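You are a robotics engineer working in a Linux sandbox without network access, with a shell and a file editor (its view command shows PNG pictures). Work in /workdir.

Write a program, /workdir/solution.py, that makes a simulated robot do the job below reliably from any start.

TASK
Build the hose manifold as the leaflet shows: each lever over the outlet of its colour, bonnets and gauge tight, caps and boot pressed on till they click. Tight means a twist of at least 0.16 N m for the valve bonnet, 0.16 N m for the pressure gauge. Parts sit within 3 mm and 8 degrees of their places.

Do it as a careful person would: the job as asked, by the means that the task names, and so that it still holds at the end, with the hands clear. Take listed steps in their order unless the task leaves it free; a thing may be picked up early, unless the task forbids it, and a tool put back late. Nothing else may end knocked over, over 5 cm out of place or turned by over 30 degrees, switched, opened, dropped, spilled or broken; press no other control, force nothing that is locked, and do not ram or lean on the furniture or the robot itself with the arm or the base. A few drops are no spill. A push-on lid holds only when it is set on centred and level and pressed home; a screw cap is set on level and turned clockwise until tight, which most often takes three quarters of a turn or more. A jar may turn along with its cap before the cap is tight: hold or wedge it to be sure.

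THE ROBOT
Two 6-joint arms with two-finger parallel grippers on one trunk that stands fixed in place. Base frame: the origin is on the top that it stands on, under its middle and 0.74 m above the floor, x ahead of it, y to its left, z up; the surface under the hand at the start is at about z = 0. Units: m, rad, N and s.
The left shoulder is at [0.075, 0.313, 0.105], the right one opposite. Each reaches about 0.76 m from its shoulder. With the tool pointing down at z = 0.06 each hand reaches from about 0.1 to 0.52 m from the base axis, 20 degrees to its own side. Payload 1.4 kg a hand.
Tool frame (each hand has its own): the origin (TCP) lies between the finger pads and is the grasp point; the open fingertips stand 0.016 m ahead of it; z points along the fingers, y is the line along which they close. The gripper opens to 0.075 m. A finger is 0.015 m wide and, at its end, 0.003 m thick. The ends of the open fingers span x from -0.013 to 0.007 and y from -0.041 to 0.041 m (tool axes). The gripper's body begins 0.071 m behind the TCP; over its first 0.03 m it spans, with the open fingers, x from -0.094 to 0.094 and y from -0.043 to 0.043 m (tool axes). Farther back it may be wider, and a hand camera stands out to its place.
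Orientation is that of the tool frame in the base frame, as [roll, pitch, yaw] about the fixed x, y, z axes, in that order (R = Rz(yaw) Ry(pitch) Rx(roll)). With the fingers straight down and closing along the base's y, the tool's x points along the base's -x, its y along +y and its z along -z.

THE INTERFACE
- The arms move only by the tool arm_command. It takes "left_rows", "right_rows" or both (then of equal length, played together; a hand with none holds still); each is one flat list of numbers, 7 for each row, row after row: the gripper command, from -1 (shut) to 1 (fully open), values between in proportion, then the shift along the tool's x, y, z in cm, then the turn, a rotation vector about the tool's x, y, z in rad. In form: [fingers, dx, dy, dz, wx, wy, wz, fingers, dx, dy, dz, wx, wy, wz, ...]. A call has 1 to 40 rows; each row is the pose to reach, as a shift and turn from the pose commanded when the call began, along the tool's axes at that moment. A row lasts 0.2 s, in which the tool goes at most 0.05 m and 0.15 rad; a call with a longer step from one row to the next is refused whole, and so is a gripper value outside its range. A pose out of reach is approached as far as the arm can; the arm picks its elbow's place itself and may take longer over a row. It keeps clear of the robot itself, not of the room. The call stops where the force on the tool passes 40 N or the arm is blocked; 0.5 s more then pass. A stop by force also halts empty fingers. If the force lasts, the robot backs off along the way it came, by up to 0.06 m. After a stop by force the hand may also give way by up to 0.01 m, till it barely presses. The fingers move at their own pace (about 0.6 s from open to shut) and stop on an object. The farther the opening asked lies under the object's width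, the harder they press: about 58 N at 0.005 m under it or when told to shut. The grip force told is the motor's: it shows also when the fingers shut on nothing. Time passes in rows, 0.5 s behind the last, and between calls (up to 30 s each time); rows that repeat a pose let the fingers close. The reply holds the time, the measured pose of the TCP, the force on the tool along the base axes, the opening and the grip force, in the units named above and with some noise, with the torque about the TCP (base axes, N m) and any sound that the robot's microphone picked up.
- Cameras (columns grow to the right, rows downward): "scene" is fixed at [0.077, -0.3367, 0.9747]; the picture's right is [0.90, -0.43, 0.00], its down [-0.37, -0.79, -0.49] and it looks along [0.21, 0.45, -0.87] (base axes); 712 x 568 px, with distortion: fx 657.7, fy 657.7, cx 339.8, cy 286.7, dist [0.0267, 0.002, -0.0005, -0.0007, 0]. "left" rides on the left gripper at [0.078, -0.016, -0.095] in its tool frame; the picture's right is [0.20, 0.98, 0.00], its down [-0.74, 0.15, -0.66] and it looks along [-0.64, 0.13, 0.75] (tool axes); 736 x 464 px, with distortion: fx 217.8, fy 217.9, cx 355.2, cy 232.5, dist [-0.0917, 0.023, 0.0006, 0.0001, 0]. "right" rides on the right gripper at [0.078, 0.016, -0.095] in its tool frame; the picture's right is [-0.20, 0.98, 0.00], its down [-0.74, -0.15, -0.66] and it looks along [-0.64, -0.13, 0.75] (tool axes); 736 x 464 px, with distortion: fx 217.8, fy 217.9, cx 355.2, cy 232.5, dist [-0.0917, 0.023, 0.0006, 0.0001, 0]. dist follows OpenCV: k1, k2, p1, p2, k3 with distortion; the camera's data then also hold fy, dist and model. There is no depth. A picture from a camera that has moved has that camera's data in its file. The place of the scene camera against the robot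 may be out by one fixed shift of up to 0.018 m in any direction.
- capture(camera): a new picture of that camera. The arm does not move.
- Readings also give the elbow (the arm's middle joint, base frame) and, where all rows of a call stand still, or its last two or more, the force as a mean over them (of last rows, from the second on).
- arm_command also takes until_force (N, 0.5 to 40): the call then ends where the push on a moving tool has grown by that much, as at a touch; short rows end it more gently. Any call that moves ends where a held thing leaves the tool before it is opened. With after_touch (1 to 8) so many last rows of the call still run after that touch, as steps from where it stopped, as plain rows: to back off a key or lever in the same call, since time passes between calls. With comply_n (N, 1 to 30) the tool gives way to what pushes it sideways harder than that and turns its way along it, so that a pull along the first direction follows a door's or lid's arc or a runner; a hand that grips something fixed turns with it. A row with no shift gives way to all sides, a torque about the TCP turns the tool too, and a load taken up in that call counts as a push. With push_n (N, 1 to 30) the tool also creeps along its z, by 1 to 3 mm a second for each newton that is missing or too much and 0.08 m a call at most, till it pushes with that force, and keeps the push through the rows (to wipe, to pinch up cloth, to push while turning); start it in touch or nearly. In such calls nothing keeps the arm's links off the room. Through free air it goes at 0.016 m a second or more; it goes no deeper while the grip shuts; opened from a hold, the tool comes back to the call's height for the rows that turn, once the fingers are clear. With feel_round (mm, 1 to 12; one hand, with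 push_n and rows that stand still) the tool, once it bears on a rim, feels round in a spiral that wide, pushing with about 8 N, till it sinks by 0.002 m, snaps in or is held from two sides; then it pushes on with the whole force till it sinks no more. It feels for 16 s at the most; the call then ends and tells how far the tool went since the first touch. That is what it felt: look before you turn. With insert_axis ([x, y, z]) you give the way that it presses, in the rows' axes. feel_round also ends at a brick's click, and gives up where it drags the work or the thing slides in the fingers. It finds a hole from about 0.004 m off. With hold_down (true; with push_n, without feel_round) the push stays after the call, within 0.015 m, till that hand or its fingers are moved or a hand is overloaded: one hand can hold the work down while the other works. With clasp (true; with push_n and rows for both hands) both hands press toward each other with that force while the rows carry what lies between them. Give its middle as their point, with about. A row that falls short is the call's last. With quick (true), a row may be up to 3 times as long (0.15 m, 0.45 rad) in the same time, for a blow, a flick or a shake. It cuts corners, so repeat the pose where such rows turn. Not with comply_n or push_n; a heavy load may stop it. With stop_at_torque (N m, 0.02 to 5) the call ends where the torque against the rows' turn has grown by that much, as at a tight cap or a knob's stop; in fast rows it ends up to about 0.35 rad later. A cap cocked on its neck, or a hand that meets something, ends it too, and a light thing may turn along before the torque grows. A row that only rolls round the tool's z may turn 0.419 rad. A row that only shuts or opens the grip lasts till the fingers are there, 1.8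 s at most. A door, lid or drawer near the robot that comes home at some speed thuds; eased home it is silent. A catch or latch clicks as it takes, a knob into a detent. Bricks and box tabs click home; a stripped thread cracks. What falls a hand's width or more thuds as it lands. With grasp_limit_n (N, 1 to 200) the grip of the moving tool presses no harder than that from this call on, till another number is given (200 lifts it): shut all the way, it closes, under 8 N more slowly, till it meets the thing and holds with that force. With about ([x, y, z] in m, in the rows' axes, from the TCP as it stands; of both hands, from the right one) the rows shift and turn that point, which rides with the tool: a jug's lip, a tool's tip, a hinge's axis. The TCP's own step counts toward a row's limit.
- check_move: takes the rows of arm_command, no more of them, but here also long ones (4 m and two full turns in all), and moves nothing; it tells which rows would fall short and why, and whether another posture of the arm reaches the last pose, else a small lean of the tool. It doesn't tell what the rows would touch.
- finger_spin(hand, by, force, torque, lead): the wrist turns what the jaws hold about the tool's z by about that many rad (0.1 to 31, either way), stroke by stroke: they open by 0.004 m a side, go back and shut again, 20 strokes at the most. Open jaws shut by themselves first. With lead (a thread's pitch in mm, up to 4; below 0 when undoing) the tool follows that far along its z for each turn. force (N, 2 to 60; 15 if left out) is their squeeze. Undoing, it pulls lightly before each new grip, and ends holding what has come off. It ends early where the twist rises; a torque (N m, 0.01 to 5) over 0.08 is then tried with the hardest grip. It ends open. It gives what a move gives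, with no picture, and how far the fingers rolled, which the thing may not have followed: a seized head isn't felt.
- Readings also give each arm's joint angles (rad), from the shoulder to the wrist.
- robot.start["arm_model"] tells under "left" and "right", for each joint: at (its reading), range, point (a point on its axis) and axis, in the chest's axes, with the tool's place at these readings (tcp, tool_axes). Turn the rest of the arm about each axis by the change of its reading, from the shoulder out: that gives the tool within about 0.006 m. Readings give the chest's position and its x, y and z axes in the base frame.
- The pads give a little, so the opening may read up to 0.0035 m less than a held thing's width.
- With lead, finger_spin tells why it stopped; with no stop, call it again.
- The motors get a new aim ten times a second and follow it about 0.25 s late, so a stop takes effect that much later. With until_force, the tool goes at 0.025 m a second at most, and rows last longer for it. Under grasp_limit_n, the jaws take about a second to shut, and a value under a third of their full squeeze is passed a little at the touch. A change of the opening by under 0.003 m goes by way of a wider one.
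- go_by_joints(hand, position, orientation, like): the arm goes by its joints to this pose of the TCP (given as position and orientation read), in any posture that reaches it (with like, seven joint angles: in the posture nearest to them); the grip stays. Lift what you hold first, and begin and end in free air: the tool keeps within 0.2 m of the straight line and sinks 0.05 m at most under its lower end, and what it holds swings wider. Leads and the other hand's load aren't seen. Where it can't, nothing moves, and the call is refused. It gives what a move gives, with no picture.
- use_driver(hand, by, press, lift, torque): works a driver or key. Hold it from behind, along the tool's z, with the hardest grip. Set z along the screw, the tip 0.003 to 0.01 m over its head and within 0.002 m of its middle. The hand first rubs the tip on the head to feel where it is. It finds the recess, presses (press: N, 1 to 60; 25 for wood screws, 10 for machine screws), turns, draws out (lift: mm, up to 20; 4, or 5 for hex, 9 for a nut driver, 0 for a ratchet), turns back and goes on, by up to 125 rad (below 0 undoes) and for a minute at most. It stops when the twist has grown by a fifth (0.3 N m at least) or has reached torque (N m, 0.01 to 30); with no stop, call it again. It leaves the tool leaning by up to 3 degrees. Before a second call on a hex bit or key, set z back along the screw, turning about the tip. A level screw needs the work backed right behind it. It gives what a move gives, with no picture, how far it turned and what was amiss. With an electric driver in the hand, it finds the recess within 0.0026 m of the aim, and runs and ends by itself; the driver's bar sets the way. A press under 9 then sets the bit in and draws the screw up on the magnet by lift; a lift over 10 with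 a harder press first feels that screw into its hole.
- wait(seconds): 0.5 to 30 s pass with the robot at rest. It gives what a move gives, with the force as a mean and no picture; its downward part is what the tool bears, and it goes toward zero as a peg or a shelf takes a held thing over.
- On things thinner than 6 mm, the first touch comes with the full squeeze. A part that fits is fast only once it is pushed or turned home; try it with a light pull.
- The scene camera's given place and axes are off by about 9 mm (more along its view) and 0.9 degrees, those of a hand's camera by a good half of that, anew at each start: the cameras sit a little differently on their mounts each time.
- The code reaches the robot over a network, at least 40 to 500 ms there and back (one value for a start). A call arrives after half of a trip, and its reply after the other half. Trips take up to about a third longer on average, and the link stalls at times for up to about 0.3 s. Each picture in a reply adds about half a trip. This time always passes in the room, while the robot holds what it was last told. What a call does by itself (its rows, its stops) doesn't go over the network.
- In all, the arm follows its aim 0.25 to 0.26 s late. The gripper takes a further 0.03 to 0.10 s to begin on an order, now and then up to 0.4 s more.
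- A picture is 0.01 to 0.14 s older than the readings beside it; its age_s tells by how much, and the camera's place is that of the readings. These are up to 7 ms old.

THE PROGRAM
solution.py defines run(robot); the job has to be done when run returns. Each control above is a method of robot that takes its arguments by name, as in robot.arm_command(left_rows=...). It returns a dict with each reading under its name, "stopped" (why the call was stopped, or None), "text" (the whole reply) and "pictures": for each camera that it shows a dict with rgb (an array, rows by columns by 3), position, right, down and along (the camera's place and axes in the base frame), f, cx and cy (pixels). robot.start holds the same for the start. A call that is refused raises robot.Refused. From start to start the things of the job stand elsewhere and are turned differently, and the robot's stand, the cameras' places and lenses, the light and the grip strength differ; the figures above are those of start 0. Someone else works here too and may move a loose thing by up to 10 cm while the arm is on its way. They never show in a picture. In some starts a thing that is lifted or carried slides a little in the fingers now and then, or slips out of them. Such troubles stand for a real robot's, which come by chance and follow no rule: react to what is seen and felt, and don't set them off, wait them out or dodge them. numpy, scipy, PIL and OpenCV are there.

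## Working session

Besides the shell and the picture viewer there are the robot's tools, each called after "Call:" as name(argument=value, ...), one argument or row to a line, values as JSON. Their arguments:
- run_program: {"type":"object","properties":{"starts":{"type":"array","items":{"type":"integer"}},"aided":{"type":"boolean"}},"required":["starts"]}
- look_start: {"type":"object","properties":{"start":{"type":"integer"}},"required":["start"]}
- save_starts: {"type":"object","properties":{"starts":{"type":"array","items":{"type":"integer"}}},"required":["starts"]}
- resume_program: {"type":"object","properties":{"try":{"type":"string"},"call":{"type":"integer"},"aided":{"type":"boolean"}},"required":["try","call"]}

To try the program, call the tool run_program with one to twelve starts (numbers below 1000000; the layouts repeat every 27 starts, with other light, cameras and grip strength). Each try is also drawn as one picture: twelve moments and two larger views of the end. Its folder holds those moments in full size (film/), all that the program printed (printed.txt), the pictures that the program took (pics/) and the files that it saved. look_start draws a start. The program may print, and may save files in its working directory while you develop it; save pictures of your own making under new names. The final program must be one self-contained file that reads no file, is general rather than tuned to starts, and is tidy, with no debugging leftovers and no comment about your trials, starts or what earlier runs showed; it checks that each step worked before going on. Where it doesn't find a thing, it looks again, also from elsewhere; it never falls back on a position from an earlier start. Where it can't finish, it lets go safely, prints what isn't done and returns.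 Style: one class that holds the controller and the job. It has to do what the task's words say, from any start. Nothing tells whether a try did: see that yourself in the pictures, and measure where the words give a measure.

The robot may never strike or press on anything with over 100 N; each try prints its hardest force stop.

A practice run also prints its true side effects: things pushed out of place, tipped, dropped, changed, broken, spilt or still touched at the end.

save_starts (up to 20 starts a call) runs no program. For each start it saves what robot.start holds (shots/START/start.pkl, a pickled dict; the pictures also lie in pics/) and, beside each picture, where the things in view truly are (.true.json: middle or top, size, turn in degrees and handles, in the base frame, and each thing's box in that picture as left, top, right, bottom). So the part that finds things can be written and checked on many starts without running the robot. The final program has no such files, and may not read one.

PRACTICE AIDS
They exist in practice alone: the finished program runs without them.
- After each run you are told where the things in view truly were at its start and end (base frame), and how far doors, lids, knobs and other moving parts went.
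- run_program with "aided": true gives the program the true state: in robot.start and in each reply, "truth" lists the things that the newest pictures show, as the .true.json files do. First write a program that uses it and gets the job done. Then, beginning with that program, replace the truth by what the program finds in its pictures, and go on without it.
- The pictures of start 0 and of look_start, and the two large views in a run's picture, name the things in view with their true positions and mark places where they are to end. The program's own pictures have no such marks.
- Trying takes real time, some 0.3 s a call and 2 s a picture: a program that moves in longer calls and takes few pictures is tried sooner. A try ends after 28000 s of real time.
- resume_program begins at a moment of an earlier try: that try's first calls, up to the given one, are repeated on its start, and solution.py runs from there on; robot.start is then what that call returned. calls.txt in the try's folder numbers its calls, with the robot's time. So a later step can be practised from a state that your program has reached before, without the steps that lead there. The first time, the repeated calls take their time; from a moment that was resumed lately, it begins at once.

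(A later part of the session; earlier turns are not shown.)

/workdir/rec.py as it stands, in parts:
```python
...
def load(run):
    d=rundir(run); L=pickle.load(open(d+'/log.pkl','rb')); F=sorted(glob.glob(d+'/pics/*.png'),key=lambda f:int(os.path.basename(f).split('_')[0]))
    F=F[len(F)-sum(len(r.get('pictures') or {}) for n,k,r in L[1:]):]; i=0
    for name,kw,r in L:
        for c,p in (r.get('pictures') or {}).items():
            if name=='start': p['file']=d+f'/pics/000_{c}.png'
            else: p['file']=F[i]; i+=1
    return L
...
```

```bash
cd /workdir; sed -n 400,800p src/e_job.py
```

```text
        self.grip(arm, thing.kind, in_hand, grasp.along)
        self.things = [other for other in self.things if norm(other.middle - thing.middle) > 0.02]
        self.tried.clear()
        self.glide(arm, moved(self.tip(arm), UP * 0.03), rest=2)
        self.see_held(self.look(arm), depth=0.0015 if part.grip else 0.0004)
        return True

    def close_frame(self, thing, table, doubt):
        """Where a thing rests by its last sighting, on a table at about that height. The flatter the camera looks at
        it, the more its size in the picture counts instead."""
        sighting = thing.sightings[-1]
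        middle = carry(sighting.frame, middle_of(thing.kind))
        steepness = (sighting.view.pose[2, 3] - middle[2]) / sighting.distance
        by_size = np.clip(middle[2] - thing.middle[2], -0.008, 0.008)
        return self.resting_frame(sighting, table + (by_size - table) / (1 + (0.0025 * steepness / doubt) ** 2))

    def sees(self, view, thing):
        return any(shown is thing for shown in self.update_map(view, thing.middle))

    def grip(self, arm, kind, in_hand, along=0.0):
        width = HANDLE_WIDTH if along else PARTS[kind].width
        self.rest(arm, 0)
        self.say("   width", arm.width, in_hand[:3, 3]) #D
        if not -0.001 < arm.width - width < 0.002:
            self.rest(arm, self.opening_for(kind))
            raise Trouble(f"the fingers did not get hold of the {kind}")
        arm.held = Record(kind=kind, frame=in_hand, width=arm.width, along=along)

    def let_go(self, arm, opening):
        arm.held = None
        self.rest(arm, opening)

    def put_down(self, arm):
        kind, frame = arm.held.kind, self.free_place(arm)
        self.say("put down", kind, frame[:3, 3], "%.0f" % np.degrees(wrap(bearing(frame[:3, 0]) - bearing(self.left.base - frame[:3, 3]))), frame[:3, 2]) #D
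        self.fly(arm, moved(frame, UP * 0.03) @ inv(arm.held.frame))
        self.see_held(self.look(arm))
        self.glide(arm, moved(frame, UP * 0.008) @ inv(arm.held.frame), 0.008)
        self.touch_down(arm)
        self.enter_thing(kind, moved(frame, (self.tip(arm) @ arm.held.frame - frame)[:3, 3] * [1, 1, 0]), 10)
        self.let_go(arm, self.opening_for(kind))
        self.glide(arm, moved(self.tip(arm), UP * 0.05))

    # ---------------------------------------------------------------- mounting

    def see_held(self, view, depth=0.0, blockers=()):
        """Fits the held thing anew. Its distance from the camera shows badly, so unless it has slid down in the
        fingers, that changes only by about depth."""
        held, tip = view.arm.held, self.tip(view.arm)
        frame, solids, heading = tip @ held.frame, shape_of(held.kind), 0.03 * ("lever" in held.kind)
        ray = unit(frame[:3, 3] - view.pose[:3, 3])
        across = unit(np.cross(ray, UP))
        near, score = fit(view, solids, frame, [0.001, 0.001, depth, 0.02, 0.02, heading], 4, blockers,
                          axes=np.c_[across, np.cross(ray, across), ray])
        if score < 0.6:
            slid, better = fit(view, solids, frame, [0.0007, 0.0007, 0.006, 0.1, 0.1, heading], 16, blockers,
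                               pivot=(held.along, 0, PARTS[held.kind].grip))
            if better > score + 0.15:
                near, score = slid, better
                self.say("    SLID") #D
        self.say("    held %.2f" % score, (inv(tip) @ near)[:3, 3], "axis", near[:2, 2]) #D
        self.show(view, solids, near, blockers) #D
        if score > 0.4:
            held.frame = inv(tip) @ near

    def see_station(self, view, station, blockers, search=5):
        frame, score = fit(view, station.solids, station.frame, [0.002, 0.002, 0, 0, 0, 0], search, blockers)
        self.show(view, station.solids, frame, blockers) #D
        self.say("    station %.2f" % score, (frame - station.frame)[:3, 3]) #D
        if score > 0.35:
            station.frame = frame

    def aim_at(self, station, search=5):
        """Looks at the held thing and at its place."""
        arm, view = self.left, self.look(self.left)
        self.see_held(view, blockers=placed(station.solids, station.frame))
        self.see_station(view, station, placed(SHAPES[arm.held.kind], self.tip(arm) @ arm.held.frame), search)

    def held_foot(self):
        return carry(self.tip(self.left), self.left.held.frame[:3, 3])

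    def lower_to(self, station, height, heading):
        self.glide(self.left, self.holding(self.left.held.frame, station.frame[:3, 3] + UP * height, heading), 0.005)

    def lifts_off(self, height):
        """Lifts the held part's foot to about this height; False if something holds it down."""
        arm = self.left
        self.dip(arm, self.held_foot()[2] - height)
        if self.held_foot()[2] > height - 0.0035:
            return True
        rise = -self.dip(arm, self.held_foot()[2] - height - 0.007)
        self.say("    pull %.1f" % (1000 * rise), self.reply["left_wrist_force"]) #D
        self.rest(arm)
        return rise > 0.003

    def thread_catches(self, station, heading):
        """Gives the held part a first twist, and tries with a pull whether its thread has caught."""
        arm, foot, hand = self.left, self.held_foot(), self.tip(self.left)
        self.follow(arm, self.joint_path(arm, [upright(foot - UP * 0.003, -angle) @ pose(-foot) @ hand
                                               for angle in np.linspace(0, FIRST_TWIST, 7)[1:]]))
        self.say("    twisted", self.held_foot() - foot, self.reply["left_wrist_force"]) #D
        height = PARTS[arm.held.kind].edges[-1] + 0.006
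        if not self.lifts_off(height):
            return True
        self.lower_to(station, height, heading)
        return False

    def slide_held(self, rise):
        """Moves the estimate of the held part along the camera's line of sight, so that it comes higher by rise."""
        arm, tip = self.left, self.tip(self.left)
        ray = self.held_foot() - (tip @ arm.mount)[:3, 3]
        arm.held.frame = inv(tip) @ moved(tip @ arm.held.frame, ray / ray[2] * rise)

    def pass_edge(self, station, edge, heading):
        """Works the held part's foot down past an edge, peck by peck, till it is through or its thread has caught.

        Where the part first stops on the edge, that tells how far from the camera it truly is."""
        arm, part = self.left, PARTS[self.left.held.kind]
        ahead, threaded = polar(bearing(-self.tip(arm)[:3, 0])), part.turns and edge == part.edges[-1]
        stop = None
        for attempt, (along, across) in enumerate(SEARCH):
            if self.held_foot()[2] < edge + 0.003:
                self.lifts_off(edge + 0.006)
            if attempt and edge == part.edges[0] and (attempt == 1 or stop > edge):
                self.slide_held(np.clip(edge - 0.0006 - stop, -0.003, 0.003))
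            if attempt in (0, 1, 5):
                self.aim_at(station)
            goal = station.frame[:3, 3] + UP * edge + (along * ahead + across * np.cross(UP, ahead)) * MM
            self.steer(arm, goal - self.dip_drift(arm, 0.004), 0.0004, arm.held.frame[:3, 3])
            self.dip(arm, self.held_foot()[2] - edge + 0.01, rows=4)
            stop = self.held_foot()[2]
            self.say("   peck %s %.0f" % (arm.held.kind, edge * 1000), attempt, (along, across), self.held_foot() - station.frame[:3, 3] - UP * edge, "lag", (arm.aim - arm.q)[1:2]) #D
            if threaded and stop < edge + 0.004 and self.thread_catches(station, heading):
                return
            if self.fast or not threaded and stop < edge - min(0.005, 0.6 * (edge - part.home)):
                return
        raise Trouble(f"the {arm.held.kind} would not go on")

    def bring(self, station, heading):
        """Brings the held part over its station."""
        arm, top = self.left, top_of(station.solids)
        self.fly(arm, self.holding(arm.held.frame, station.frame[:3, 3] + UP * (top + 0.014), heading))
        self.aim_at(station, search=8)
        if (self.tip(arm) @ arm.held.frame)[2, 2] < np.cos(rad(2.5)):
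            self.lower_to(station, top + 0.009, heading)
        self.steer(arm, station.frame[:3, 3] + UP * (top + 0.007), 0.001, arm.held.frame[:3, 3], 0.002)

    def set_on(self, station, heading):
        """Works the held part down onto its station."""
        part = PARTS[self.left.held.kind]
        for edge in part.edges:
            if self.held_foot()[2] > edge + 0.014:
                self.lower_to(station, edge + 0.005, heading)
            if self.held_foot()[2] > edge - 0.006:
                self.pass_edge(station, edge, heading)
        low = max(part.home, 0.08 - part.grip) + 0.002 * part.turns
        for _ in range(3):
            if self.held_foot()[2] > low + 0.004:
                self.lower_to(station, low, heading)
                self.say("    lowered", self.held_foot() - station.frame[:3, 3]) #D

    def screw(self, station, kind, free_turns):
        """Turns the part on a station clockwise, stroke by stroke, till it is tight; briskly for its free turns."""
        arm, part, opening = self.left, PARTS[kind], self.opening_for(kind) - 0.006
        obstacles, height = self.obstacles_round(station), self.held_foot()[2]
        sink = (height - part.home) / (2 * np.pi * part.turns)
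        outward, turned, enough = bearing(station.frame[:3, 3] - arm.base), 0.0, 0.55
        self.let_go(arm, opening)

        def hand(angle, tilt):
            above = max(height - sink * turned, part.home) + part.grip
            return hand_pose(station.frame[:3, 3] + UP * above, outward + angle, tilt)

        def angle_now():
            return wrap(bearing(-self.tip(arm)[:3, 0]) - outward)

        def strokes(first, last, step):
            return self.joint_path(arm, [hand(a, tilt) for a in np.linspace(first, last, int(abs(last - first) / step) + 2)[1:]])

        def stroke_end(side, tilt):
            blocked = (a for a in rad(np.arange(20, 61, 5)) if self.room_for(arm, hand(side * a, tilt), opening, obstacles, 0.004) < 0.006)
            return side * (next(blocked, rad(65)) - rad(5))

        tilt = max(rad([12, 17, 22, 27, 32]), key=lambda t: stroke_end(1, t) - stroke_end(-1, t) - t)
        most, least = stroke_end(1, tilt), stroke_end(-1, tilt)
        self.say("screw", kind, np.degrees(tilt), np.degrees(most), np.degrees(least)) #D
        self.glide(arm, hand(angle_now(), tilt), rest=0)
        while turned < 2 * np.pi * (part.turns + 1.5):
            self.follow(arm, strokes(angle_now(), most, 0.125), opening, rest=1)
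            self.steer(arm, hand(most, tilt)[:3, 3], 0.002, height_tolerance=0.002, tries=2)
            self.rest(arm, 0)
            if abs(arm.width - part.width) > 0.004:
                raise Trouble(f"the fingers lost the {kind}")
            start = angle_now()
            step = 0.12 if turned + start - least < 2 * np.pi * free_turns else 0.07
            if not self.follow(arm, strokes(start, least, step), rest=0, stop_at_torque=0.25) or self.twist() > 0.3:
                stop = angle_now()
                for extra in rad(np.arange(2, 13, 2)):
                    self.follow(arm, self.joint_path(arm, [hand(stop - extra, tilt)]))
                    self.say("    more %.2f" % self.twist(), "%.1f" % np.degrees(stop - angle_now())) #D
                    if self.twist() > enough:
                        self.say("   tight after %.2f turns" % ((turned + start - angle_now()) / 2 / np.pi)) #D
                        self.fast = True
                        return self.rest(arm)
                if self.twist() > 0.3:  # the fingers slip before the twist is that high
                    enough = max(enough - 0.08, 0.33)
            turned += max(start - angle_now(), 0.2)
            self.say("   stroke %.2f" % (turned / 2 / np.pi), "%.2f" % self.twist(), self.tip(arm)[:3, 3] - hand(least, tilt)[:3, 3]) #D
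            self.rest(arm, opening)
        raise Trouble(f"the {kind} does not tighten")

    def twist(self):
        return self.reply["left_torque"][2]

    def click_home(self, kind):
        point = carry(self.left.held.frame, (0, 0, PARTS[kind].grip))
        for force in (8, 13, 18, 23, 28):
            if not self.fast:
                self.press(self.left, force, point)
        if not self.fast:
            raise Trouble(f"the {kind} did not click")

    def square_plug(self, valve, heading):
        """Turns a plug till its flats lie along heading, as the width of a grip on them tells."""
        arm, place = self.left, valve.frame[:3, 3] + UP * 0.101
        tilt = next((t for t in rad(np.arange(8, 40, 3)) if all(self.joints_for(
            arm, hand_pose(place + UP * 0.01, heading + np.pi + a, t)) is not None for a in (-0.25, 0.25))), rad(40))
        way = -np.sign(wrap(heading - bearing(arm.base - place))) or 1

        def hand(angle, above=0.0):
            return hand_pose(valve.frame[:3, 3] + UP * (0.101 + above), heading + np.pi + angle, tilt)

        self.fly(arm, hand(0, 0.035), 0.03)
        self.see_station(self.look(arm), valve, (), 8)
        self.glide(arm, hand(0), 0.01)
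        for _ in range(10):
            self.steer(arm, hand(0)[:3, 3], 0.001, tries=4)
            self.rest(arm, 0)
            self.say("   flats", arm.width) #D
            self.truth("plug") #D
            if arm.width < 0.0074:
                self.rest(arm, 0.03)
                return
            self.glide(arm, hand(way * rad(26)))
            self.rest(arm, 0.03)
            self.glide(arm, hand(0), rest=2)
        raise Trouble("a plug would not turn")

    def swing_lever(self, valve, angle):
        """Pushes a lever, which points off its outlet by angle, round with the shut fingertips."""
        arm, outlet, side = self.left, bearing(-self.body[:3, 0]), np.sign(angle)

        def hand(angle, gap=0.0, height=0.093):
            place = carry(upright(valve.frame[:3, 3], outlet + angle), (0.056, side * (0.0173 + gap), height))
            return hand_pose(place, bearing(place - arm.base), rad(12))

        self.say("   swing %.1f" % np.degrees(angle)) #D
        self.fly(arm, hand(angle, 0.007, 0.13), 0)
        self.glide(arm, hand(angle, 0.007), 0.01)
        self.follow(arm, self.joint_path(arm, [hand(a) for a in np.linspace(angle, side * 0.03, int(abs(angle) / 0.07) + 3)]))
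        self.steer(arm, hand(0)[:3, 3], 0.001, height_tolerance=0.003, tries=3)
        self.glide(arm, hand(0, 0.006, 0.1), 0.005)
        self.glide(arm, hand(0, 0.006, 0.13))
        valve.heading = outlet

    def fit_on(self, view, station, kind):
        """How clearly a picture shows a part on a station, and where."""
        solids, home, fixed, found = shape_of(kind), PARTS[kind].home, self.fixtures(), []
        self.see_station(view, station, placed(solids, upright(station.frame[:3, 3] + UP * home, station.heading)))
        own = placed(station.solids, station.frame)
        for height in np.arange(home, top_of(station.solids) + 0.003, 0.009):
            frame, edges = fit(view, solids, upright(station.frame[:3, 3] + UP * height, station.heading),
                               [0.0004, 0.0004, 0.004, 0, 0, 0.1 * ("lever" in kind)], 6, own)
            colour = colour_match(view, solids, frame, own + fixed[:1])[0]
            found.append((edges + 0.3 * colour - 2 * abs(frame[2, 3] - home), frame))
        score, frame = max(found, key=lambda f: f[0])
        self.show(view, solids, frame, own) #D
        self.say("  CHECK", kind, "%.2f" % score, frame[:3, 3] - station.frame[:3, 3] - UP * home, "heading %.1f" % np.degrees(wrap(bearing(frame[:3, 0]) - station.heading)), "fast" * self.fast, " ".join("%.2f" % f[0] for f in found)) #D
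        return score, frame

    def seen_on(self, station, kind):
        """Where a part stands on a station; None if it isn't there, seen from three sides."""
        arm, foot = self.left, station.frame[:3, 3]
        for aside in rad([0, 35, -35]):
            if aside or norm(self.tip(arm)[:2, 3] - foot[:2]) > 0.03 or self.tip(arm)[2, 3] < 0.11:
                self.fly(arm, hand_pose(foot + UP * TRAVEL_HEIGHT, bearing(foot - arm.base) + aside, rad(10)), WIDEST)
            score, frame = self.fit_on(self.look(arm), station, kind)
            self.truth(kind.split()[-1]) #D
            if score > 0.6:
                return frame
        return None

    def take_again(self, station, kind, frame):
        """Grips a part that stands on its station but isn't home; returns which way it points."""
        arm, part, foot = self.left, PARTS[kind], frame[:3, 3]
        for tilt in rad(np.arange(11, 33, 3)):
            in_hand = inv(hand_pose(UP * max(part.grip, 0.003), np.pi, tilt))
            heading = self.mounting_heading(kind, in_hand, station)
            if heading is not None:
                hand = self.holding(in_hand, foot, heading)
                self.fly(arm, moved(hand, UP * 0.04), self.opening_for(kind))
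                self.glide(arm, hand, 0.01)
                self.steer(arm, hand[:3, 3], 0.001)
                self.grip(arm, kind, in_hand)
                self.see_held(self.look(arm), 0.0015, placed(station.solids, station.frame))
                return heading
        raise Trouble(f"the {kind} is out of reach")

    # ---------------------------------------------------------------- the job

    def mount(self, kind, station, frame):
        """Puts a part in its place. If it already stands on its station, frame tells where."""
        arm, part = self.left, PARTS[kind]
        if frame is None:
            self.fast = False
            if "lever" in kind:
                station.heading = self.lever_heading(kind, station)
                self.square_plug(station, station.heading)
            heading = self.fetch(kind, station)
            self.bring(station, heading)
        else:
            heading = self.take_again(station, kind, frame)
        self.set_on(station, heading)
        if part.turns:
            self.screw(station, kind, part.turns - 0.5 if frame is None else 0)
        if part.clicks:
            self.click_home(kind)
        self.let_go(arm, self.opening_for(kind))
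        self.glide(arm, moved(self.tip(arm), UP * 0.045), 0.01)

    def free_hands(self):
        """Lifts the hands clear after a mishap, and puts down what they hold."""
        for arm in self.arms:
            try:
                if not arm.held and arm.opening == 0:
                    self.rest(arm, min(arm.width + 0.02, WIDEST))
                self.rise(arm)
                if arm.held:
                    self.put_down(arm)
            except (Trouble, self.robot.Refused) as trouble:
                print(f"{arm.name} hand: {trouble}")
                self.say("TROUBLE freeing", trouble) #D

    def install(self, kind, station):
        """Mounts a part, again and again till it is seen to sit right."""
        part, frame, outlet = PARTS[kind], None, bearing(-self.body[:3, 0])
        for _ in range(7):
            try:
                if "lever" in kind and frame is not None and frame[2, 3] < part.home + part.proud:
                    self.swing_lever(station, wrap(bearing(frame[:3, 0]) - outlet))
                else:
                    self.mount(kind, station, frame)
            except (Trouble, self.robot.Refused) as trouble:
                print(f"{kind}: {trouble}")
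                self.say("TROUBLE", trouble) #D
                self.free_hands()
            frame = self.seen_on(station, kind)
            if frame is None or frame[2, 3] > part.home + part.proud or ((part.turns or part.clicks) and not self.fast):
                continue
            if "lever" not in kind or abs(wrap(bearing(frame[:3, 0]) - outlet)) < rad(3):
                station.solids = station.solids + placed(shape_of(kind), upright(UP * part.home, np.pi))
                station.done.append(kind)
                return
        raise DeadEnd(f"the {kind} could not be mounted")

    def steps(self):
        """The leaflet's steps in their order, the farthest valve first."""
        valves = sorted(self.valves, key=lambda valve: -norm(valve.frame[:3, 3] - self.left.base))
        return [*product(("plug", "ring", "bonnet"), valves), ("gauge", self.port), ("boot", self.port),
                *product(["collar"], valves), *((valve.name + " lever", valve) for valve in valves), *product(["cap"], valves)]

    def build(self):
        """Does the job, or as much of it as can be done in order, and leaves the hands clear."""
        steps = None
        try:
            self.survey()
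            steps = self.steps()
            while steps:
                self.install(*steps[0])
                steps.pop(0)
            print("The manifold is built.")
        except (Trouble, DeadEnd, self.robot.Refused) as trouble:
            left = "all of the job" if steps is None else ", ".join(f"{kind} ({station.name})" for kind, station in steps)
            print(f"Stopped, as {trouble}. Not done: {left}.")
            self.free_hands()
        for arm in self.arms:
            try:
                self.park(arm)
            except (Trouble, self.robot.Refused) as trouble:
                print(f"{arm.name} hand: {trouble}")


def run(robot):
    ManifoldBuilder(robot).build()
```

```bash
cd /workdir; cat sum.sh seg.sh vw.py | head -80; ./sum.sh 38 87 | cut -c1-200 | head -70
```

```text
#!/bin/sh
# sum.sh RUN [starts]: short account of each try
r=$(printf %03d $1); shift
for d in $(ls -d runs/${r}_start*); do k=${d#*start}; if [ -n "$1" ] && ! echo " $* " | grep -q " $k "; then continue; fi
echo "## $k ($((k%27))): $(grep -E "=====|TROUBLE|FAILED|CRASH|ABORT|END|Stopped|dragged|not seen|gone|search|no room|look2 failed|>>|swing" $d/out.txt | grep -vE "head pan|torque grew|heard: snap|left the tool" | sed -E 's/ +/ /g; s/ real=.*//; s/===== ([a-z]+ lever|[a-z]+) [a-z]+ t=([0-9]+)/\1@\2/; s/(green|yellow|blue) lever/lever/; s/dragged to.*/dragged/; s/stopped in row [0-9]+ //' | cut -c1-80 | tr '\n' ';')"; done
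#!/bin/sh
# seg.sh RUN.START from to [grep -v pattern]
r=$(printf %03d ${1%.*}); awk -v a=$2 -v b=$3 '$1>=a && $1<=b' runs/${r}_start${1#*.}/out.txt | grep -vE "head pan|${4:-^$}" | sed -E 's/ +/ /g'
"""vw.py RUN.K:call[:x,y,half] ... -> raw pictures with overlays"""
from rec import *
ims=[];lab=[];cache={}
cols=int(sys.argv[1]); W=1440//cols
for a in sys.argv[2:]:
    r,i,*roi=a.split(':')
    if r not in cache: cache[r]=load(r),pickle.load(open(rundir(r)+'/show.pkl','rb'))
    L,S=cache[r]; base=L[0][1].get('base',0); i=min((j for j,x in enumerate(L) if x[0]=='capture'),key=lambda j:abs(j+base-int(i)))
    im=pixels(list(L[i][2]['pictures'].values())[0])['rgb']; P=[p for j,p in S if j==i and len(p)]; x=y=0
    if roi:
        v=eval(roi[0]); cx,cy,h=v if not np.isscalar(v) else (*((P[0].max(0)+P[0].min(0))/2 if P else (360,195)),v)
        x=int(np.clip(cx-h,0,736-2*h)); y=int(np.clip(cy-h,0,464-2*h)); im=im[y:y+2*h,x:x+2*h]
    sc=W/im.shape[1]; im=cv2.resize(im,None,fx=sc,fy=sc,interpolation=cv2.INTER_CUBIC if sc>1 else cv2.INTER_AREA)
    for k,px in enumerate(P):
        for p in px: cv2.circle(im,tuple(int(k) for k in np.round(((p-[x,y]+.5)*sc-.5)*16)),6,[(255,0,255),(0,255,255),(0,255,0)][k%3],-1,cv2.LINE_AA,4)
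    ims.append(im); lab.append(f'{r}:{i+base}')
mont(ims,cols=cols,labels=lab)
## 87 (6): 65 plug@132;114 plug@229;161 plug@278;209 ring@357;269 ring@432;304 ring@481;313 dragged;354 bonnet@568;423 >> heard: thud;423 TROUBLE the bonnet slipped out of the fingers;557 bonnet@938;6
```

```bash
cd /workdir; cat rec.py; cat solution.py; ls
```

```text
import pickle,numpy as np,cv2,glob,os,sys,time
np.set_printoptions(precision=4,suppress=True,linewidth=200)
class Rec:
    """Proxy that logs every call (pictures without pixels)."""
    def __init__(s,robot): s.r=robot; s.start=robot.start; s.Refused=robot.Refused; s.log=[('start',{},s.strip(robot.start))]; s.lags=[]
    def strip(s,r): return {k:({c:{a:b for a,b in p.items() if a!='rgb'} for c,p in v.items()} if k=='pictures' else v) for k,v in r.items()}
    def __getattr__(s,name):
        def f(**kw):
            r=getattr(s.r,name)(**kw); s.log.append((name,kw,s.strip(r))); return r
        return f
    def save(s): pickle.dump(s.log,open('log.pkl','wb')); pickle.dump(s.lags,open('lags.pkl','wb'))
def rundir(run):
    """'-' = newest, '12.5' = call 12 start 5, '-.5' = newest call, start 5"""
    run=str(run); n,_,k=run.partition('.')
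    if n=='-': n=sorted(glob.glob('/workdir/runs/*'))[-1].split('/')[-1][:3]
    return sorted(glob.glob(f'/workdir/runs/{int(n):03d}_*'+(f'start{k}' if k else '')))[0]
def load(run):
    d=rundir(run); L=pickle.load(open(d+'/log.pkl','rb')); F=sorted(glob.glob(d+'/pics/*.png'),key=lambda f:int(os.path.basename(f).split('_')[0]))
    F=F[len(F)-sum(len(r.get('pictures') or {}) for n,k,r in L[1:]):]; i=0
    for name,kw,r in L:
        for c,p in (r.get('pictures') or {}).items():
            if name=='start': p['file']=d+f'/pics/000_{c}.png'
            else: p['file']=F[i]; i+=1
    return L
def pixels(p):
    if 'rgb' not in p: p['rgb']=np.ascontiguousarray(cv2.imread(p['file'])[...,::-1])
    return p
def mont(ims,out='/workdir/v/a.png',cols=2,labels=None,scale=1):
    ims=[cv2.resize(np.ascontiguousarray(i[...,::-1]),None,fx=scale,fy=scale,interpolation=cv2.INTER_CUBIC if scale>1 else cv2.INTER_AREA) for i in ims]
    H=max(i.shape[0] for i in ims);W=max(i.shape[1] for i in ims)
    ims=[cv2.copyMakeBorder(i,0,H-i.shape[0],0,W-i.shape[1],0) for i in ims]
    for k,i in enumerate(ims): cv2.putText(i,str(labels[k] if labels else k),(4,14),0,0.45,(0,255,255),1)
    ims+=[ims[0]*0]*(-len(ims)%cols)
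    cv2.imwrite(out,np.vstack([np.hstack(ims[k:k+cols]) for k in range(0,len(ims),cols)]))
def devclass(Base):
    import main
    class D(Base):
        def say(s,*a):
            f=lambda x: '['+' '.join('%.1f'%(1000*k) for k in x)+']' if isinstance(x,np.ndarray) else '%.4g'%x if isinstance(x,float) else str(x)
            print(len(s.robot.log)+s.__dict__.get('base',0)-1,*map(f,a),file=OUT,flush=True)
            if a[0]=='TROUBLE':
                s.troubles=s.__dict__.get('troubles',0)+1
                if s.troubles>=MAXT[0]: raise Abort()
            if s.reply['time']>MAXT[1]: MAXT[1]=1e9; raise Abort()
        def show(s,view,solids,frame,blockers=()):
            SHOW.append((len(s.robot.log)-1,main.outline(view,solids,frame,blockers)[1].astype(np.float32)))
        def keep(s,tag):
            for v in s.shots: v.image=v.colours=v.open=None
            d={k:v for k,v in s.__dict__.items() if k!='robot'}; d['base']=len(s.robot.log)+s.__dict__.get('base',0)-1
            pickle.dump(d,open(f'state_{tag}.pkl','wb')); s.say('== checkpoint',tag)
        def truth(s,name):
            T=[t for t in s.robot.log[-1][2].get('truth') or [] if name in t['name']]; p=s.tip(s.left)[:3,3]
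            if T: t=min(T,key=lambda t:np.linalg.norm(t['centre']-p)); s.say('    TRUTH',name,t['centre'],t.get('yaw'),t.get('tilt'),t['foot_top_z'])
    return D
class Abort(Exception): pass
SHOW=[]; OUT=None; MAXT=[3,1e9]
def start(robot,state=None):
    global OUT
    import main
    OUT=open('out.txt','w'); robot=Rec(robot); D=devclass(main.ManifoldBuilder)
    if state is None: return D(robot)
    b=D.__new__(D); b.__dict__.update(pickle.load(open(rundir(state[0])+f'/state_{state[1]}.pkl','rb'))); b.robot=robot; robot.log[0][1]['base']=b.base; b.troubles=0; b.__dict__.setdefault('tried',[]); return b
def finish(b):
    b.robot.save(); pickle.dump(SHOW,open('show.pkl','wb'))
def whole(robot,state=None,only=None,limit=1500,troubles=3,seconds=4000):
    """The job, going on with the other stations after a failure, with a checkpoint after each step."""
    import main,traceback,shutil
    MAXT[:]=troubles,seconds
    b=start(robot,state); shutil.copy(main.__file__,'main_copy.txt'); failed=[]; t0=time.time()
    try:
        if state is None: b.survey(); b.keep('survey')
        for kind,st in b.steps():
            if kind in st.done or st.name in failed: continue
            if only and not only(kind,st): continue
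            if len(b.robot.log)>limit: b.say('LIMIT'); break
            b.say('=====',kind,st.name,'t=%.0f real=%.0f'%(b.reply['time'],time.time()-t0))
            try: b.install(kind,st); b.keep(kind.split()[-1]+'_'+st.name)
            except (main.Trouble,main.DeadEnd) as e: b.say('FAILED',kind,st.name,e); failed.append(st.name)
            finish(b)
        if 'truth' in b.robot.start:
            f=b.valves[1].frame[:3,3]; b.fly(b.left,main.hand_pose(f*[0.9,1,1]+[0,0,0.2],main.bearing(f-b.left.base),0.2),0.075); T=b.robot.capture(camera='left')['truth']
            B=next(t for t in T if 'body' in t['name']); F=np.linalg.inv(main.upright(np.array(B['centre'])*[1,1,0],np.radians(B['yaw']+90)))
            b.say('FINAL',' '.join('%s(%.0f,%.0f,%.0f%s%s)'%(t['name'].split()[-1],*main.carry(F,t['centre'])*1000,',y%.0f'%np.degrees(main.wrap(np.radians(t['yaw']-B['yaw']))) if 'lever' in t['name'] else '',',t%d'%t['tilt'] if t['tilt']>2 else '') for t in sorted(T,key=lambda t:t['name']) if t['centre'][2]>0.06))
        for a in b.arms: b.park(a)
        b.say('END',failed,'t=%.0f real=%.0f'%(b.reply['time'],time.time()-t0))
    except Abort: b.say('ABORT','t=%.0f'%b.reply['time'])
    except Exception: b.say('CRASH',traceback.format_exc())
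    finally: finish(b)
def hardest(robot,port=True,valve=True,**kw):
    """one valve and the port, with the worst placed parts"""
    import main
    B=main.ManifoldBuilder; plan=B.plan; drag=B.drag
    def hard(b,t):
        r=min(np.linalg.norm((t.middle-a.base)[:2]) for a in b.arms); return max((r-0.4)/0.28,(0.25-r)/0.16,(0.2-np.linalg.norm(t.middle[:2]))/0.1)
    def ok(b,t):
        T=[o for o in b.things if o.kind==t.kind and o.support>0.7] or [t]
        if any(o.support>=10 and len(o.sightings)<3 for o in T): return t.support>=10 and len(t.sightings)<3
        return t is max(T,key=lambda o:hard(b,o))
    B.plan=lambda b,T,st: plan(b,[t for t in T if ok(b,t)],st)
    B.drag=lambda b,t,a: ok(b,t) and drag(b,t,a)
    steps=B.steps
    def some(b):
        c=max((t for t in b.things if 'lever' in t.kind),key=lambda t:hard(b,t)).kind.split()[0]
        return [(k,s) for k,s in steps(b) if s.name==c and valve or s.name=='port' and port]
    B.steps=some; whole(robot,**kw)
import sys; sys.path.insert(0,'/workdir')
from main import *
import rec
def run(robot): rec.whole(robot, troubles=7, seconds=3600, limit=2500)
__pycache__
c6.pkl
dev.py
ed.py
fin.py
final.py
kin.py
lag.py
lay.py
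main.py
mk.sh
mont.py
off.py
old
ortho.py
p1.py
p2.py
p3.py
p4.py
pics
pk.py
rec.py
runs
s1.py
s2.py
s3.py
seg.sh
sh.py
shots
shp.py
solution.py
src
start0
sum.sh
t1.py
t2.py
t3.py
t4.py
t5.py
t6.py
t7.py
t8.py
t9.py
tm.py
tz.py
u1.py
u10.py
u11.py
u12.py
u2.py
u3.py
u4.py
u5.py
u6.py
u7.py
u8.py
u9.py
v
v1.py
v2.py
vis0.py
vw.py
```

```bash
cd /workdir; ./seg.sh 38.87 780 1340 "steer|touch |check " | cut -c1-170 | head -120
```

```text
794 pick gauge left [121.0 123.0 37.3] yaw 15 tilt 25 skew 0 room 9 direct
798 look1 [1.1 -0.7 0.0] 0.73
801 look2 failed
803 not seen
805 not seen
807 not seen
809 not seen
809 gone
845 pick gauge left [54.1 115.9 37.3] yaw -30 tilt 25 skew 0 room 9 direct
847 not seen
849 look1 [7.9 10.9 0.0] 0.42
872 pick gauge left [62.0 126.8 37.3] yaw 30 tilt 25 skew 0 room 9 direct
874 look1 [-13.3 2.6 0.0] 0.41
899 pick gauge left [48.7 129.3 37.3] yaw -60 tilt 25 skew 0 room 9 direct
901 not seen
903 not seen
905 look1 [5.7 -13.4 0.0] 0.59
924 pick gauge left [54.5 115.9 37.3] yaw 60 tilt 25 skew 0 room 9 direct
926 not seen
928 not seen
930 look1 [-0.1 -0.1 0.0] 0.63
933 look2 failed
935 not seen
937 not seen
939 look1 [-0.0 -0.2 0.0] 0.59
942 look2 failed
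942 look2 [0.0 0.0 0.0] 0.59 depth z -1.6
946 width 0 [9.6 -1.8 19.9]
947 TROUBLE the fingers did not get hold of the gauge
951 station 0.00 [0.0 0.0 0.0]
951 CHECK gauge 0.07 [0.0 -0.0 2.2] heading 0.0 0.07 0.02
953 station 0.00 [0.0 0.0 0.0]
953 CHECK gauge 0.04 [-0.0 0.2 2.8] heading 0.0 0.04 0.01
955 station 0.00 [0.0 0.0 0.0]
955 CHECK gauge 0.07 [-0.1 -0.2 9.9] heading 0.0 0.06 0.07
985 pick gauge left [54.2 115.8 37.3] yaw 15 tilt 16 skew 0 room 9 direct
987 look1 [11.5 5.4 0.0] 0.45
1016 pick gauge left [65.8 121.2 37.3] yaw -90 tilt 25 skew 0 room 9 direct
1018 not seen
1020 look1 [2.5 -8.6 0.0] 0.58
1023 look2 failed
1025 not seen
1027 look1 [2.5 -1.7 0.0] 0.58
1030 look2 failed
1030 look2 [0.0 0.0 0.0] 0.58 depth z -3.2
1033 width 0.0208 [11.2 1.5 20.3]
1034 TROUBLE the fingers did not get hold of the gauge
1038 station 0.00 [0.0 0.0 0.0]
1038 CHECK gauge 0.04 [0.0 -0.1 2.7] heading 0.0 0.04 0.02
1040 station 0.00 [0.0 0.0 0.0]
1040 CHECK gauge 0.05 [0.1 0.0 3.2] heading 0.0 0.05 -0.00
1042 station 0.00 [0.0 0.0 0.0]
1042 CHECK gauge 0.07 [-0.0 -0.1 5.7] heading 0.0 0.07 0.05
1066 pick gauge left [67.5 112.8 37.3] yaw 90 tilt 25 skew 0 room 9 direct
1068 not seen
1070 look1 [0.3 -8.0 0.0] 0.53
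1073 look2 failed
1075 not seen
1077 look1 [1.5 -5.9 0.0] 0.55
1080 look2 failed
1080 look2 [-0.0 -0.0 0.0] 0.55 depth z -2.6
1083 width 0 [11.6 -1.4 20.7]
1084 TROUBLE the fingers did not get hold of the gauge
1088 station 0.00 [0.0 0.0 0.0]
1088 CHECK gauge 0.10 [0.0 0.1 1.3] heading 0.0 0.10 0.06
1090 station 0.00 [0.0 0.0 0.0]
1090 CHECK gauge 0.05 [0.0 0.0 3.0] heading 0.0 0.05 0.05
1092 station 0.00 [0.0 0.0 0.0]
1092 CHECK gauge 0.07 [-0.1 -0.1 6.7] heading 0.0 0.06 0.07
1100 pick gauge left [67.0 107.1 37.3] yaw -45 tilt 16 skew 0 room 19 direct
1102 not seen
1104 not seen
1106 not seen
1106 gone
1106 pick gauge left [76.1 111.3 29.8] yaw -131 tilt -23 skew 0 room 21 direct
1108 look1 [3.6 -3.4 0.0] 0.41
1110 look2 failed
1112 not seen
1114 look1 [-1.5 2.1 -0.0] 0.62
1114 TROUBLE a place is out of reach
1118 station 0.00 [0.0 0.0 0.0]
1118 CHECK gauge 0.06 [0.1 0.1 2.3] heading 0.0 0.06 0.03
1120 station 0.00 [0.0 0.0 0.0]
1120 CHECK gauge 0.05 [0.1 0.0 2.6] heading 0.0 0.05 0.01
1122 station 0.00 [0.0 0.0 0.0]
1122 CHECK gauge 0.07 [-0.0 -0.1 6.6] heading 0.0 0.07 0.07
1122 pick gauge left [77.4 112.5 29.8] yaw -136 tilt -32 skew 0 room 6 direct
1124 look1 [-7.6 -8.7 0.0] 0.70
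1124 pick gauge right [82.2 112.0 29.8] yaw 20 tilt 25 skew 0 room 5 relay
1129 not seen
1131 not seen
1133 not seen
1133 gone
1133 pick gauge left [88.8 102.7 37.3] yaw 30 tilt 16 skew 0 room 7 direct
1137 not seen
1139 not seen
1139 gone
1139 pick gauge right [96.6 103.0 29.8] yaw 94 tilt 40 skew 0 room 1 relay
1143 not seen
1145 look1 [8.0 17.5 0.0] 0.42
1145 pick gauge left [90.5 97.3 29.8] yaw 20 tilt -23 skew 0 room 3 direct
1150 look1 [23.3 -26.4 0.0] 0.48
1150 search gauge
1225 pick gauge left [93.1 146.5 29.8] yaw -49 tilt 25 skew 0 room 9 relay
1228 not seen
1230 not seen
1232 not seen
1232 gone
1232 search gauge
1291 FAILED gauge port no gauge is within reach
1291 ===== collar green t=2214 real=2331
1291 pick collar left [397.5 -97.3 4.5] yaw 0 tilt 19 skew 0 room 15 direct
1294 look1 [-1.0 -1.4 0.0] 0.90
1296 look2 [-0.8 0.6 0.0] 0.82 depth z 3.0
1300 TOUCH left 1.5 r 0.52 [0.2 -1.6 0.8]
1301 width 0.0256 [1.8 0.0 1.7]
1303 held 0.69 [1.2 0.6 1.1] axis [-11.4 19.4]
1305 held 0.62 [1.2 0.7 1.1] axis [-35.8 3.3]
1305 station 0.59 [2.8 -1.9 0.0]
1315 pull 10.5 [9.1, -1.3, 2.6]
```

```bash
cd /workdir; export OMP_NUM_THREADS=1 OPENBLAS_NUM_THREADS=1; python3 vw.py 3 38.87:798 38.87:801 38.87:803 38.87:805 38.87:807 38.87:809 38.87:849 38.87:930 38.87:933; python3 - <<'E'
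from rec import *
L=load('38.87')
last=None
for i,(n,k,r) in enumerate(L):
    for t in r.get('truth') or []:
        if 'gauge' in t['name']:
            c=tuple(np.round(np.array(t['centre'])*1000).astype(int))+(round(t['tilt']),round(t['yaw']))
            if c!=last: print(i,n,c); last=c
E
```

```text
(no output)
```

View /workdir/v/a.png

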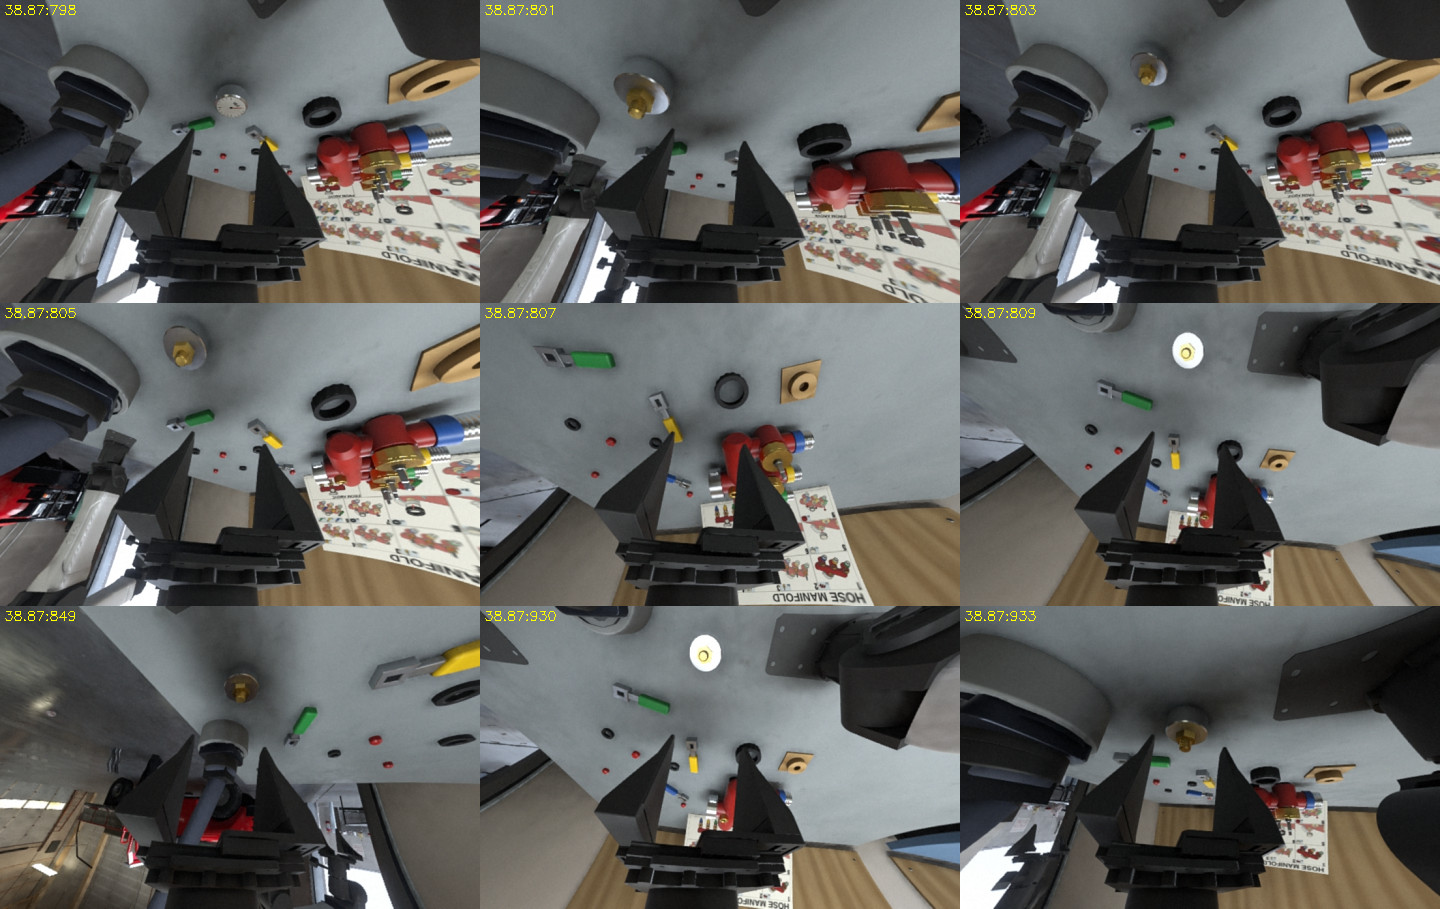

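```bash
cd /workdir; export OMP_NUM_THREADS=1 OPENBLAS_NUM_THREADS=1; python3 - <<'E'
from rec import *
L=load('38.87')
print([k for k in L[798][2]]); print('truth' in L[0][2])
for i in range(796,803):
    n,k,r=L[i]; print(i,n,r.get('time'),r.get('left_position'),r.get('left_wrist_force'),r.get('left_width'),[l for l in r['text'].split('\n') if not l.startswith(('left','right','time','chest'))], [(t['name'],t['centre']) for t in r.get('truth') or []][:2])
E
ls runs/038_start87 | head -40; cat runs/038_start87/printed.txt | head
```

```text
['stopped', 'text', 'taken', 'truth', 'pictures']
True
796 go_by_joints 1396.0 [0.3602, 0.2583, 0.1613] [-0.8, 0.0, 0.4] 0.0736 [] [('manifold body', [0.454, 0.225, 0.04]), ('valve plug', [0.455, 0.255, 0.068])]
797 arm_command 1402.2 [0.1059, 0.1416, 0.1263] [3.0, -1.3, 4.1] 0.0646 [] [('manifold body', [0.454, 0.225, 0.04]), ('valve plug', [0.455, 0.255, 0.068])]
798 capture None None None None ['taken'] [('manifold body', [0.454, 0.225, 0.04]), ('valve plug', [0.455, 0.255, 0.068])]
799 arm_command 1404.1 [0.1214, 0.1221, 0.1263] [-2.9, 2.8, -3.3] 0.0646 [] [('manifold body', [0.454, 0.225, 0.04]), ('valve plug', [0.455, 0.255, 0.068])]
800 arm_command 1406.2 [0.124, 0.1219, 0.0574] [-3.0, -0.9, 3.2] 0.0646 [] [('manifold body', [0.454, 0.225, 0.04]), ('valve plug', [0.455, 0.255, 0.068])]
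801 capture None None None None ['taken'] [('manifold body', [0.454, 0.225, 0.04]), ('valve plug', [0.455, 0.255, 0.068])]
802 arm_command 1409.8 [0.1064, 0.1415, 0.1258] [2.7, -1.2, 3.9] 0.0646 [] [('manifold body', [0.454, 0.225, 0.04]), ('valve plug', [0.455, 0.255, 0.068])]
calls.txt
film
film.png
lags.pkl
log.pkl
main_copy.txt
out.txt
pics
printed.txt
show.pkl
solution.py
state_bonnet_blue.pkl
state_bonnet_green.pkl
state_bonnet_yellow.pkl
state_cap_blue.pkl
state_cap_green.pkl
state_cap_yellow.pkl
state_collar_blue.pkl
state_collar_green.pkl
state_collar_yellow.pkl
state_lever_blue.pkl
state_lever_green.pkl
state_lever_yellow.pkl
state_plug_blue.pkl
state_plug_green.pkl
state_plug_yellow.pkl
state_ring_blue.pkl
state_ring_green.pkl
state_ring_yellow.pkl
state_survey.pkl
bonnet: the bonnet slipped out of the fingers
gauge: the fingers did not get hold of the gauge
gauge: the fingers did not get hold of the gauge
gauge: the fingers did not get hold of the gauge
gauge: a place is out of reach
```

```bash
cd /workdir; export OMP_NUM_THREADS=1 OPENBLAS_NUM_THREADS=1; cat > tr.py <<'E'
"""tr.py RUN.K name [from to]: changes of the true place of things"""
from rec import *
L=load(sys.argv[1]); base=L[0][1].get('base',0); a,b=(int(x) for x in (sys.argv[3:5] or (0,99999)))
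last=None
for i,(n,k,r) in enumerate(L):
    if not a<=i+base<=b: continue
    c=[tuple(int(x) for x in np.round(np.array(t['centre'])*1000))+(round(t['tilt']),round(t['yaw'])) for t in r.get('truth') or [] if sys.argv[2] in t['name']]
    if c and c!=last: print(i+base,n,r.get('time'),[x for x in c if not last or x not in last]); last=c
E
python3 - <<'E'
from rec import *
L=load('38.87'); print(sorted({t['name'] for n,k,r in L for t in r.get('truth') or []}))
E
python3 tr.py 38.87 auge 700 1300;  python3 tr.py 38.87 dial 700 1300; sed -n 797,803p runs/038_start87/calls.txt | cut -c1-200
```

```text
['gland ring', 'manifold body', 'spacer collar', 'stem cap', 'valve bonnet', 'valve lever', 'valve plug']
797 1402.2 s arm_command
798 1402.3 s capture
799 1404.1 s arm_command
800 1406.2 s arm_command
801 1406.4 s capture
802 1409.8 s arm_command
803 1410.0 s capture
```

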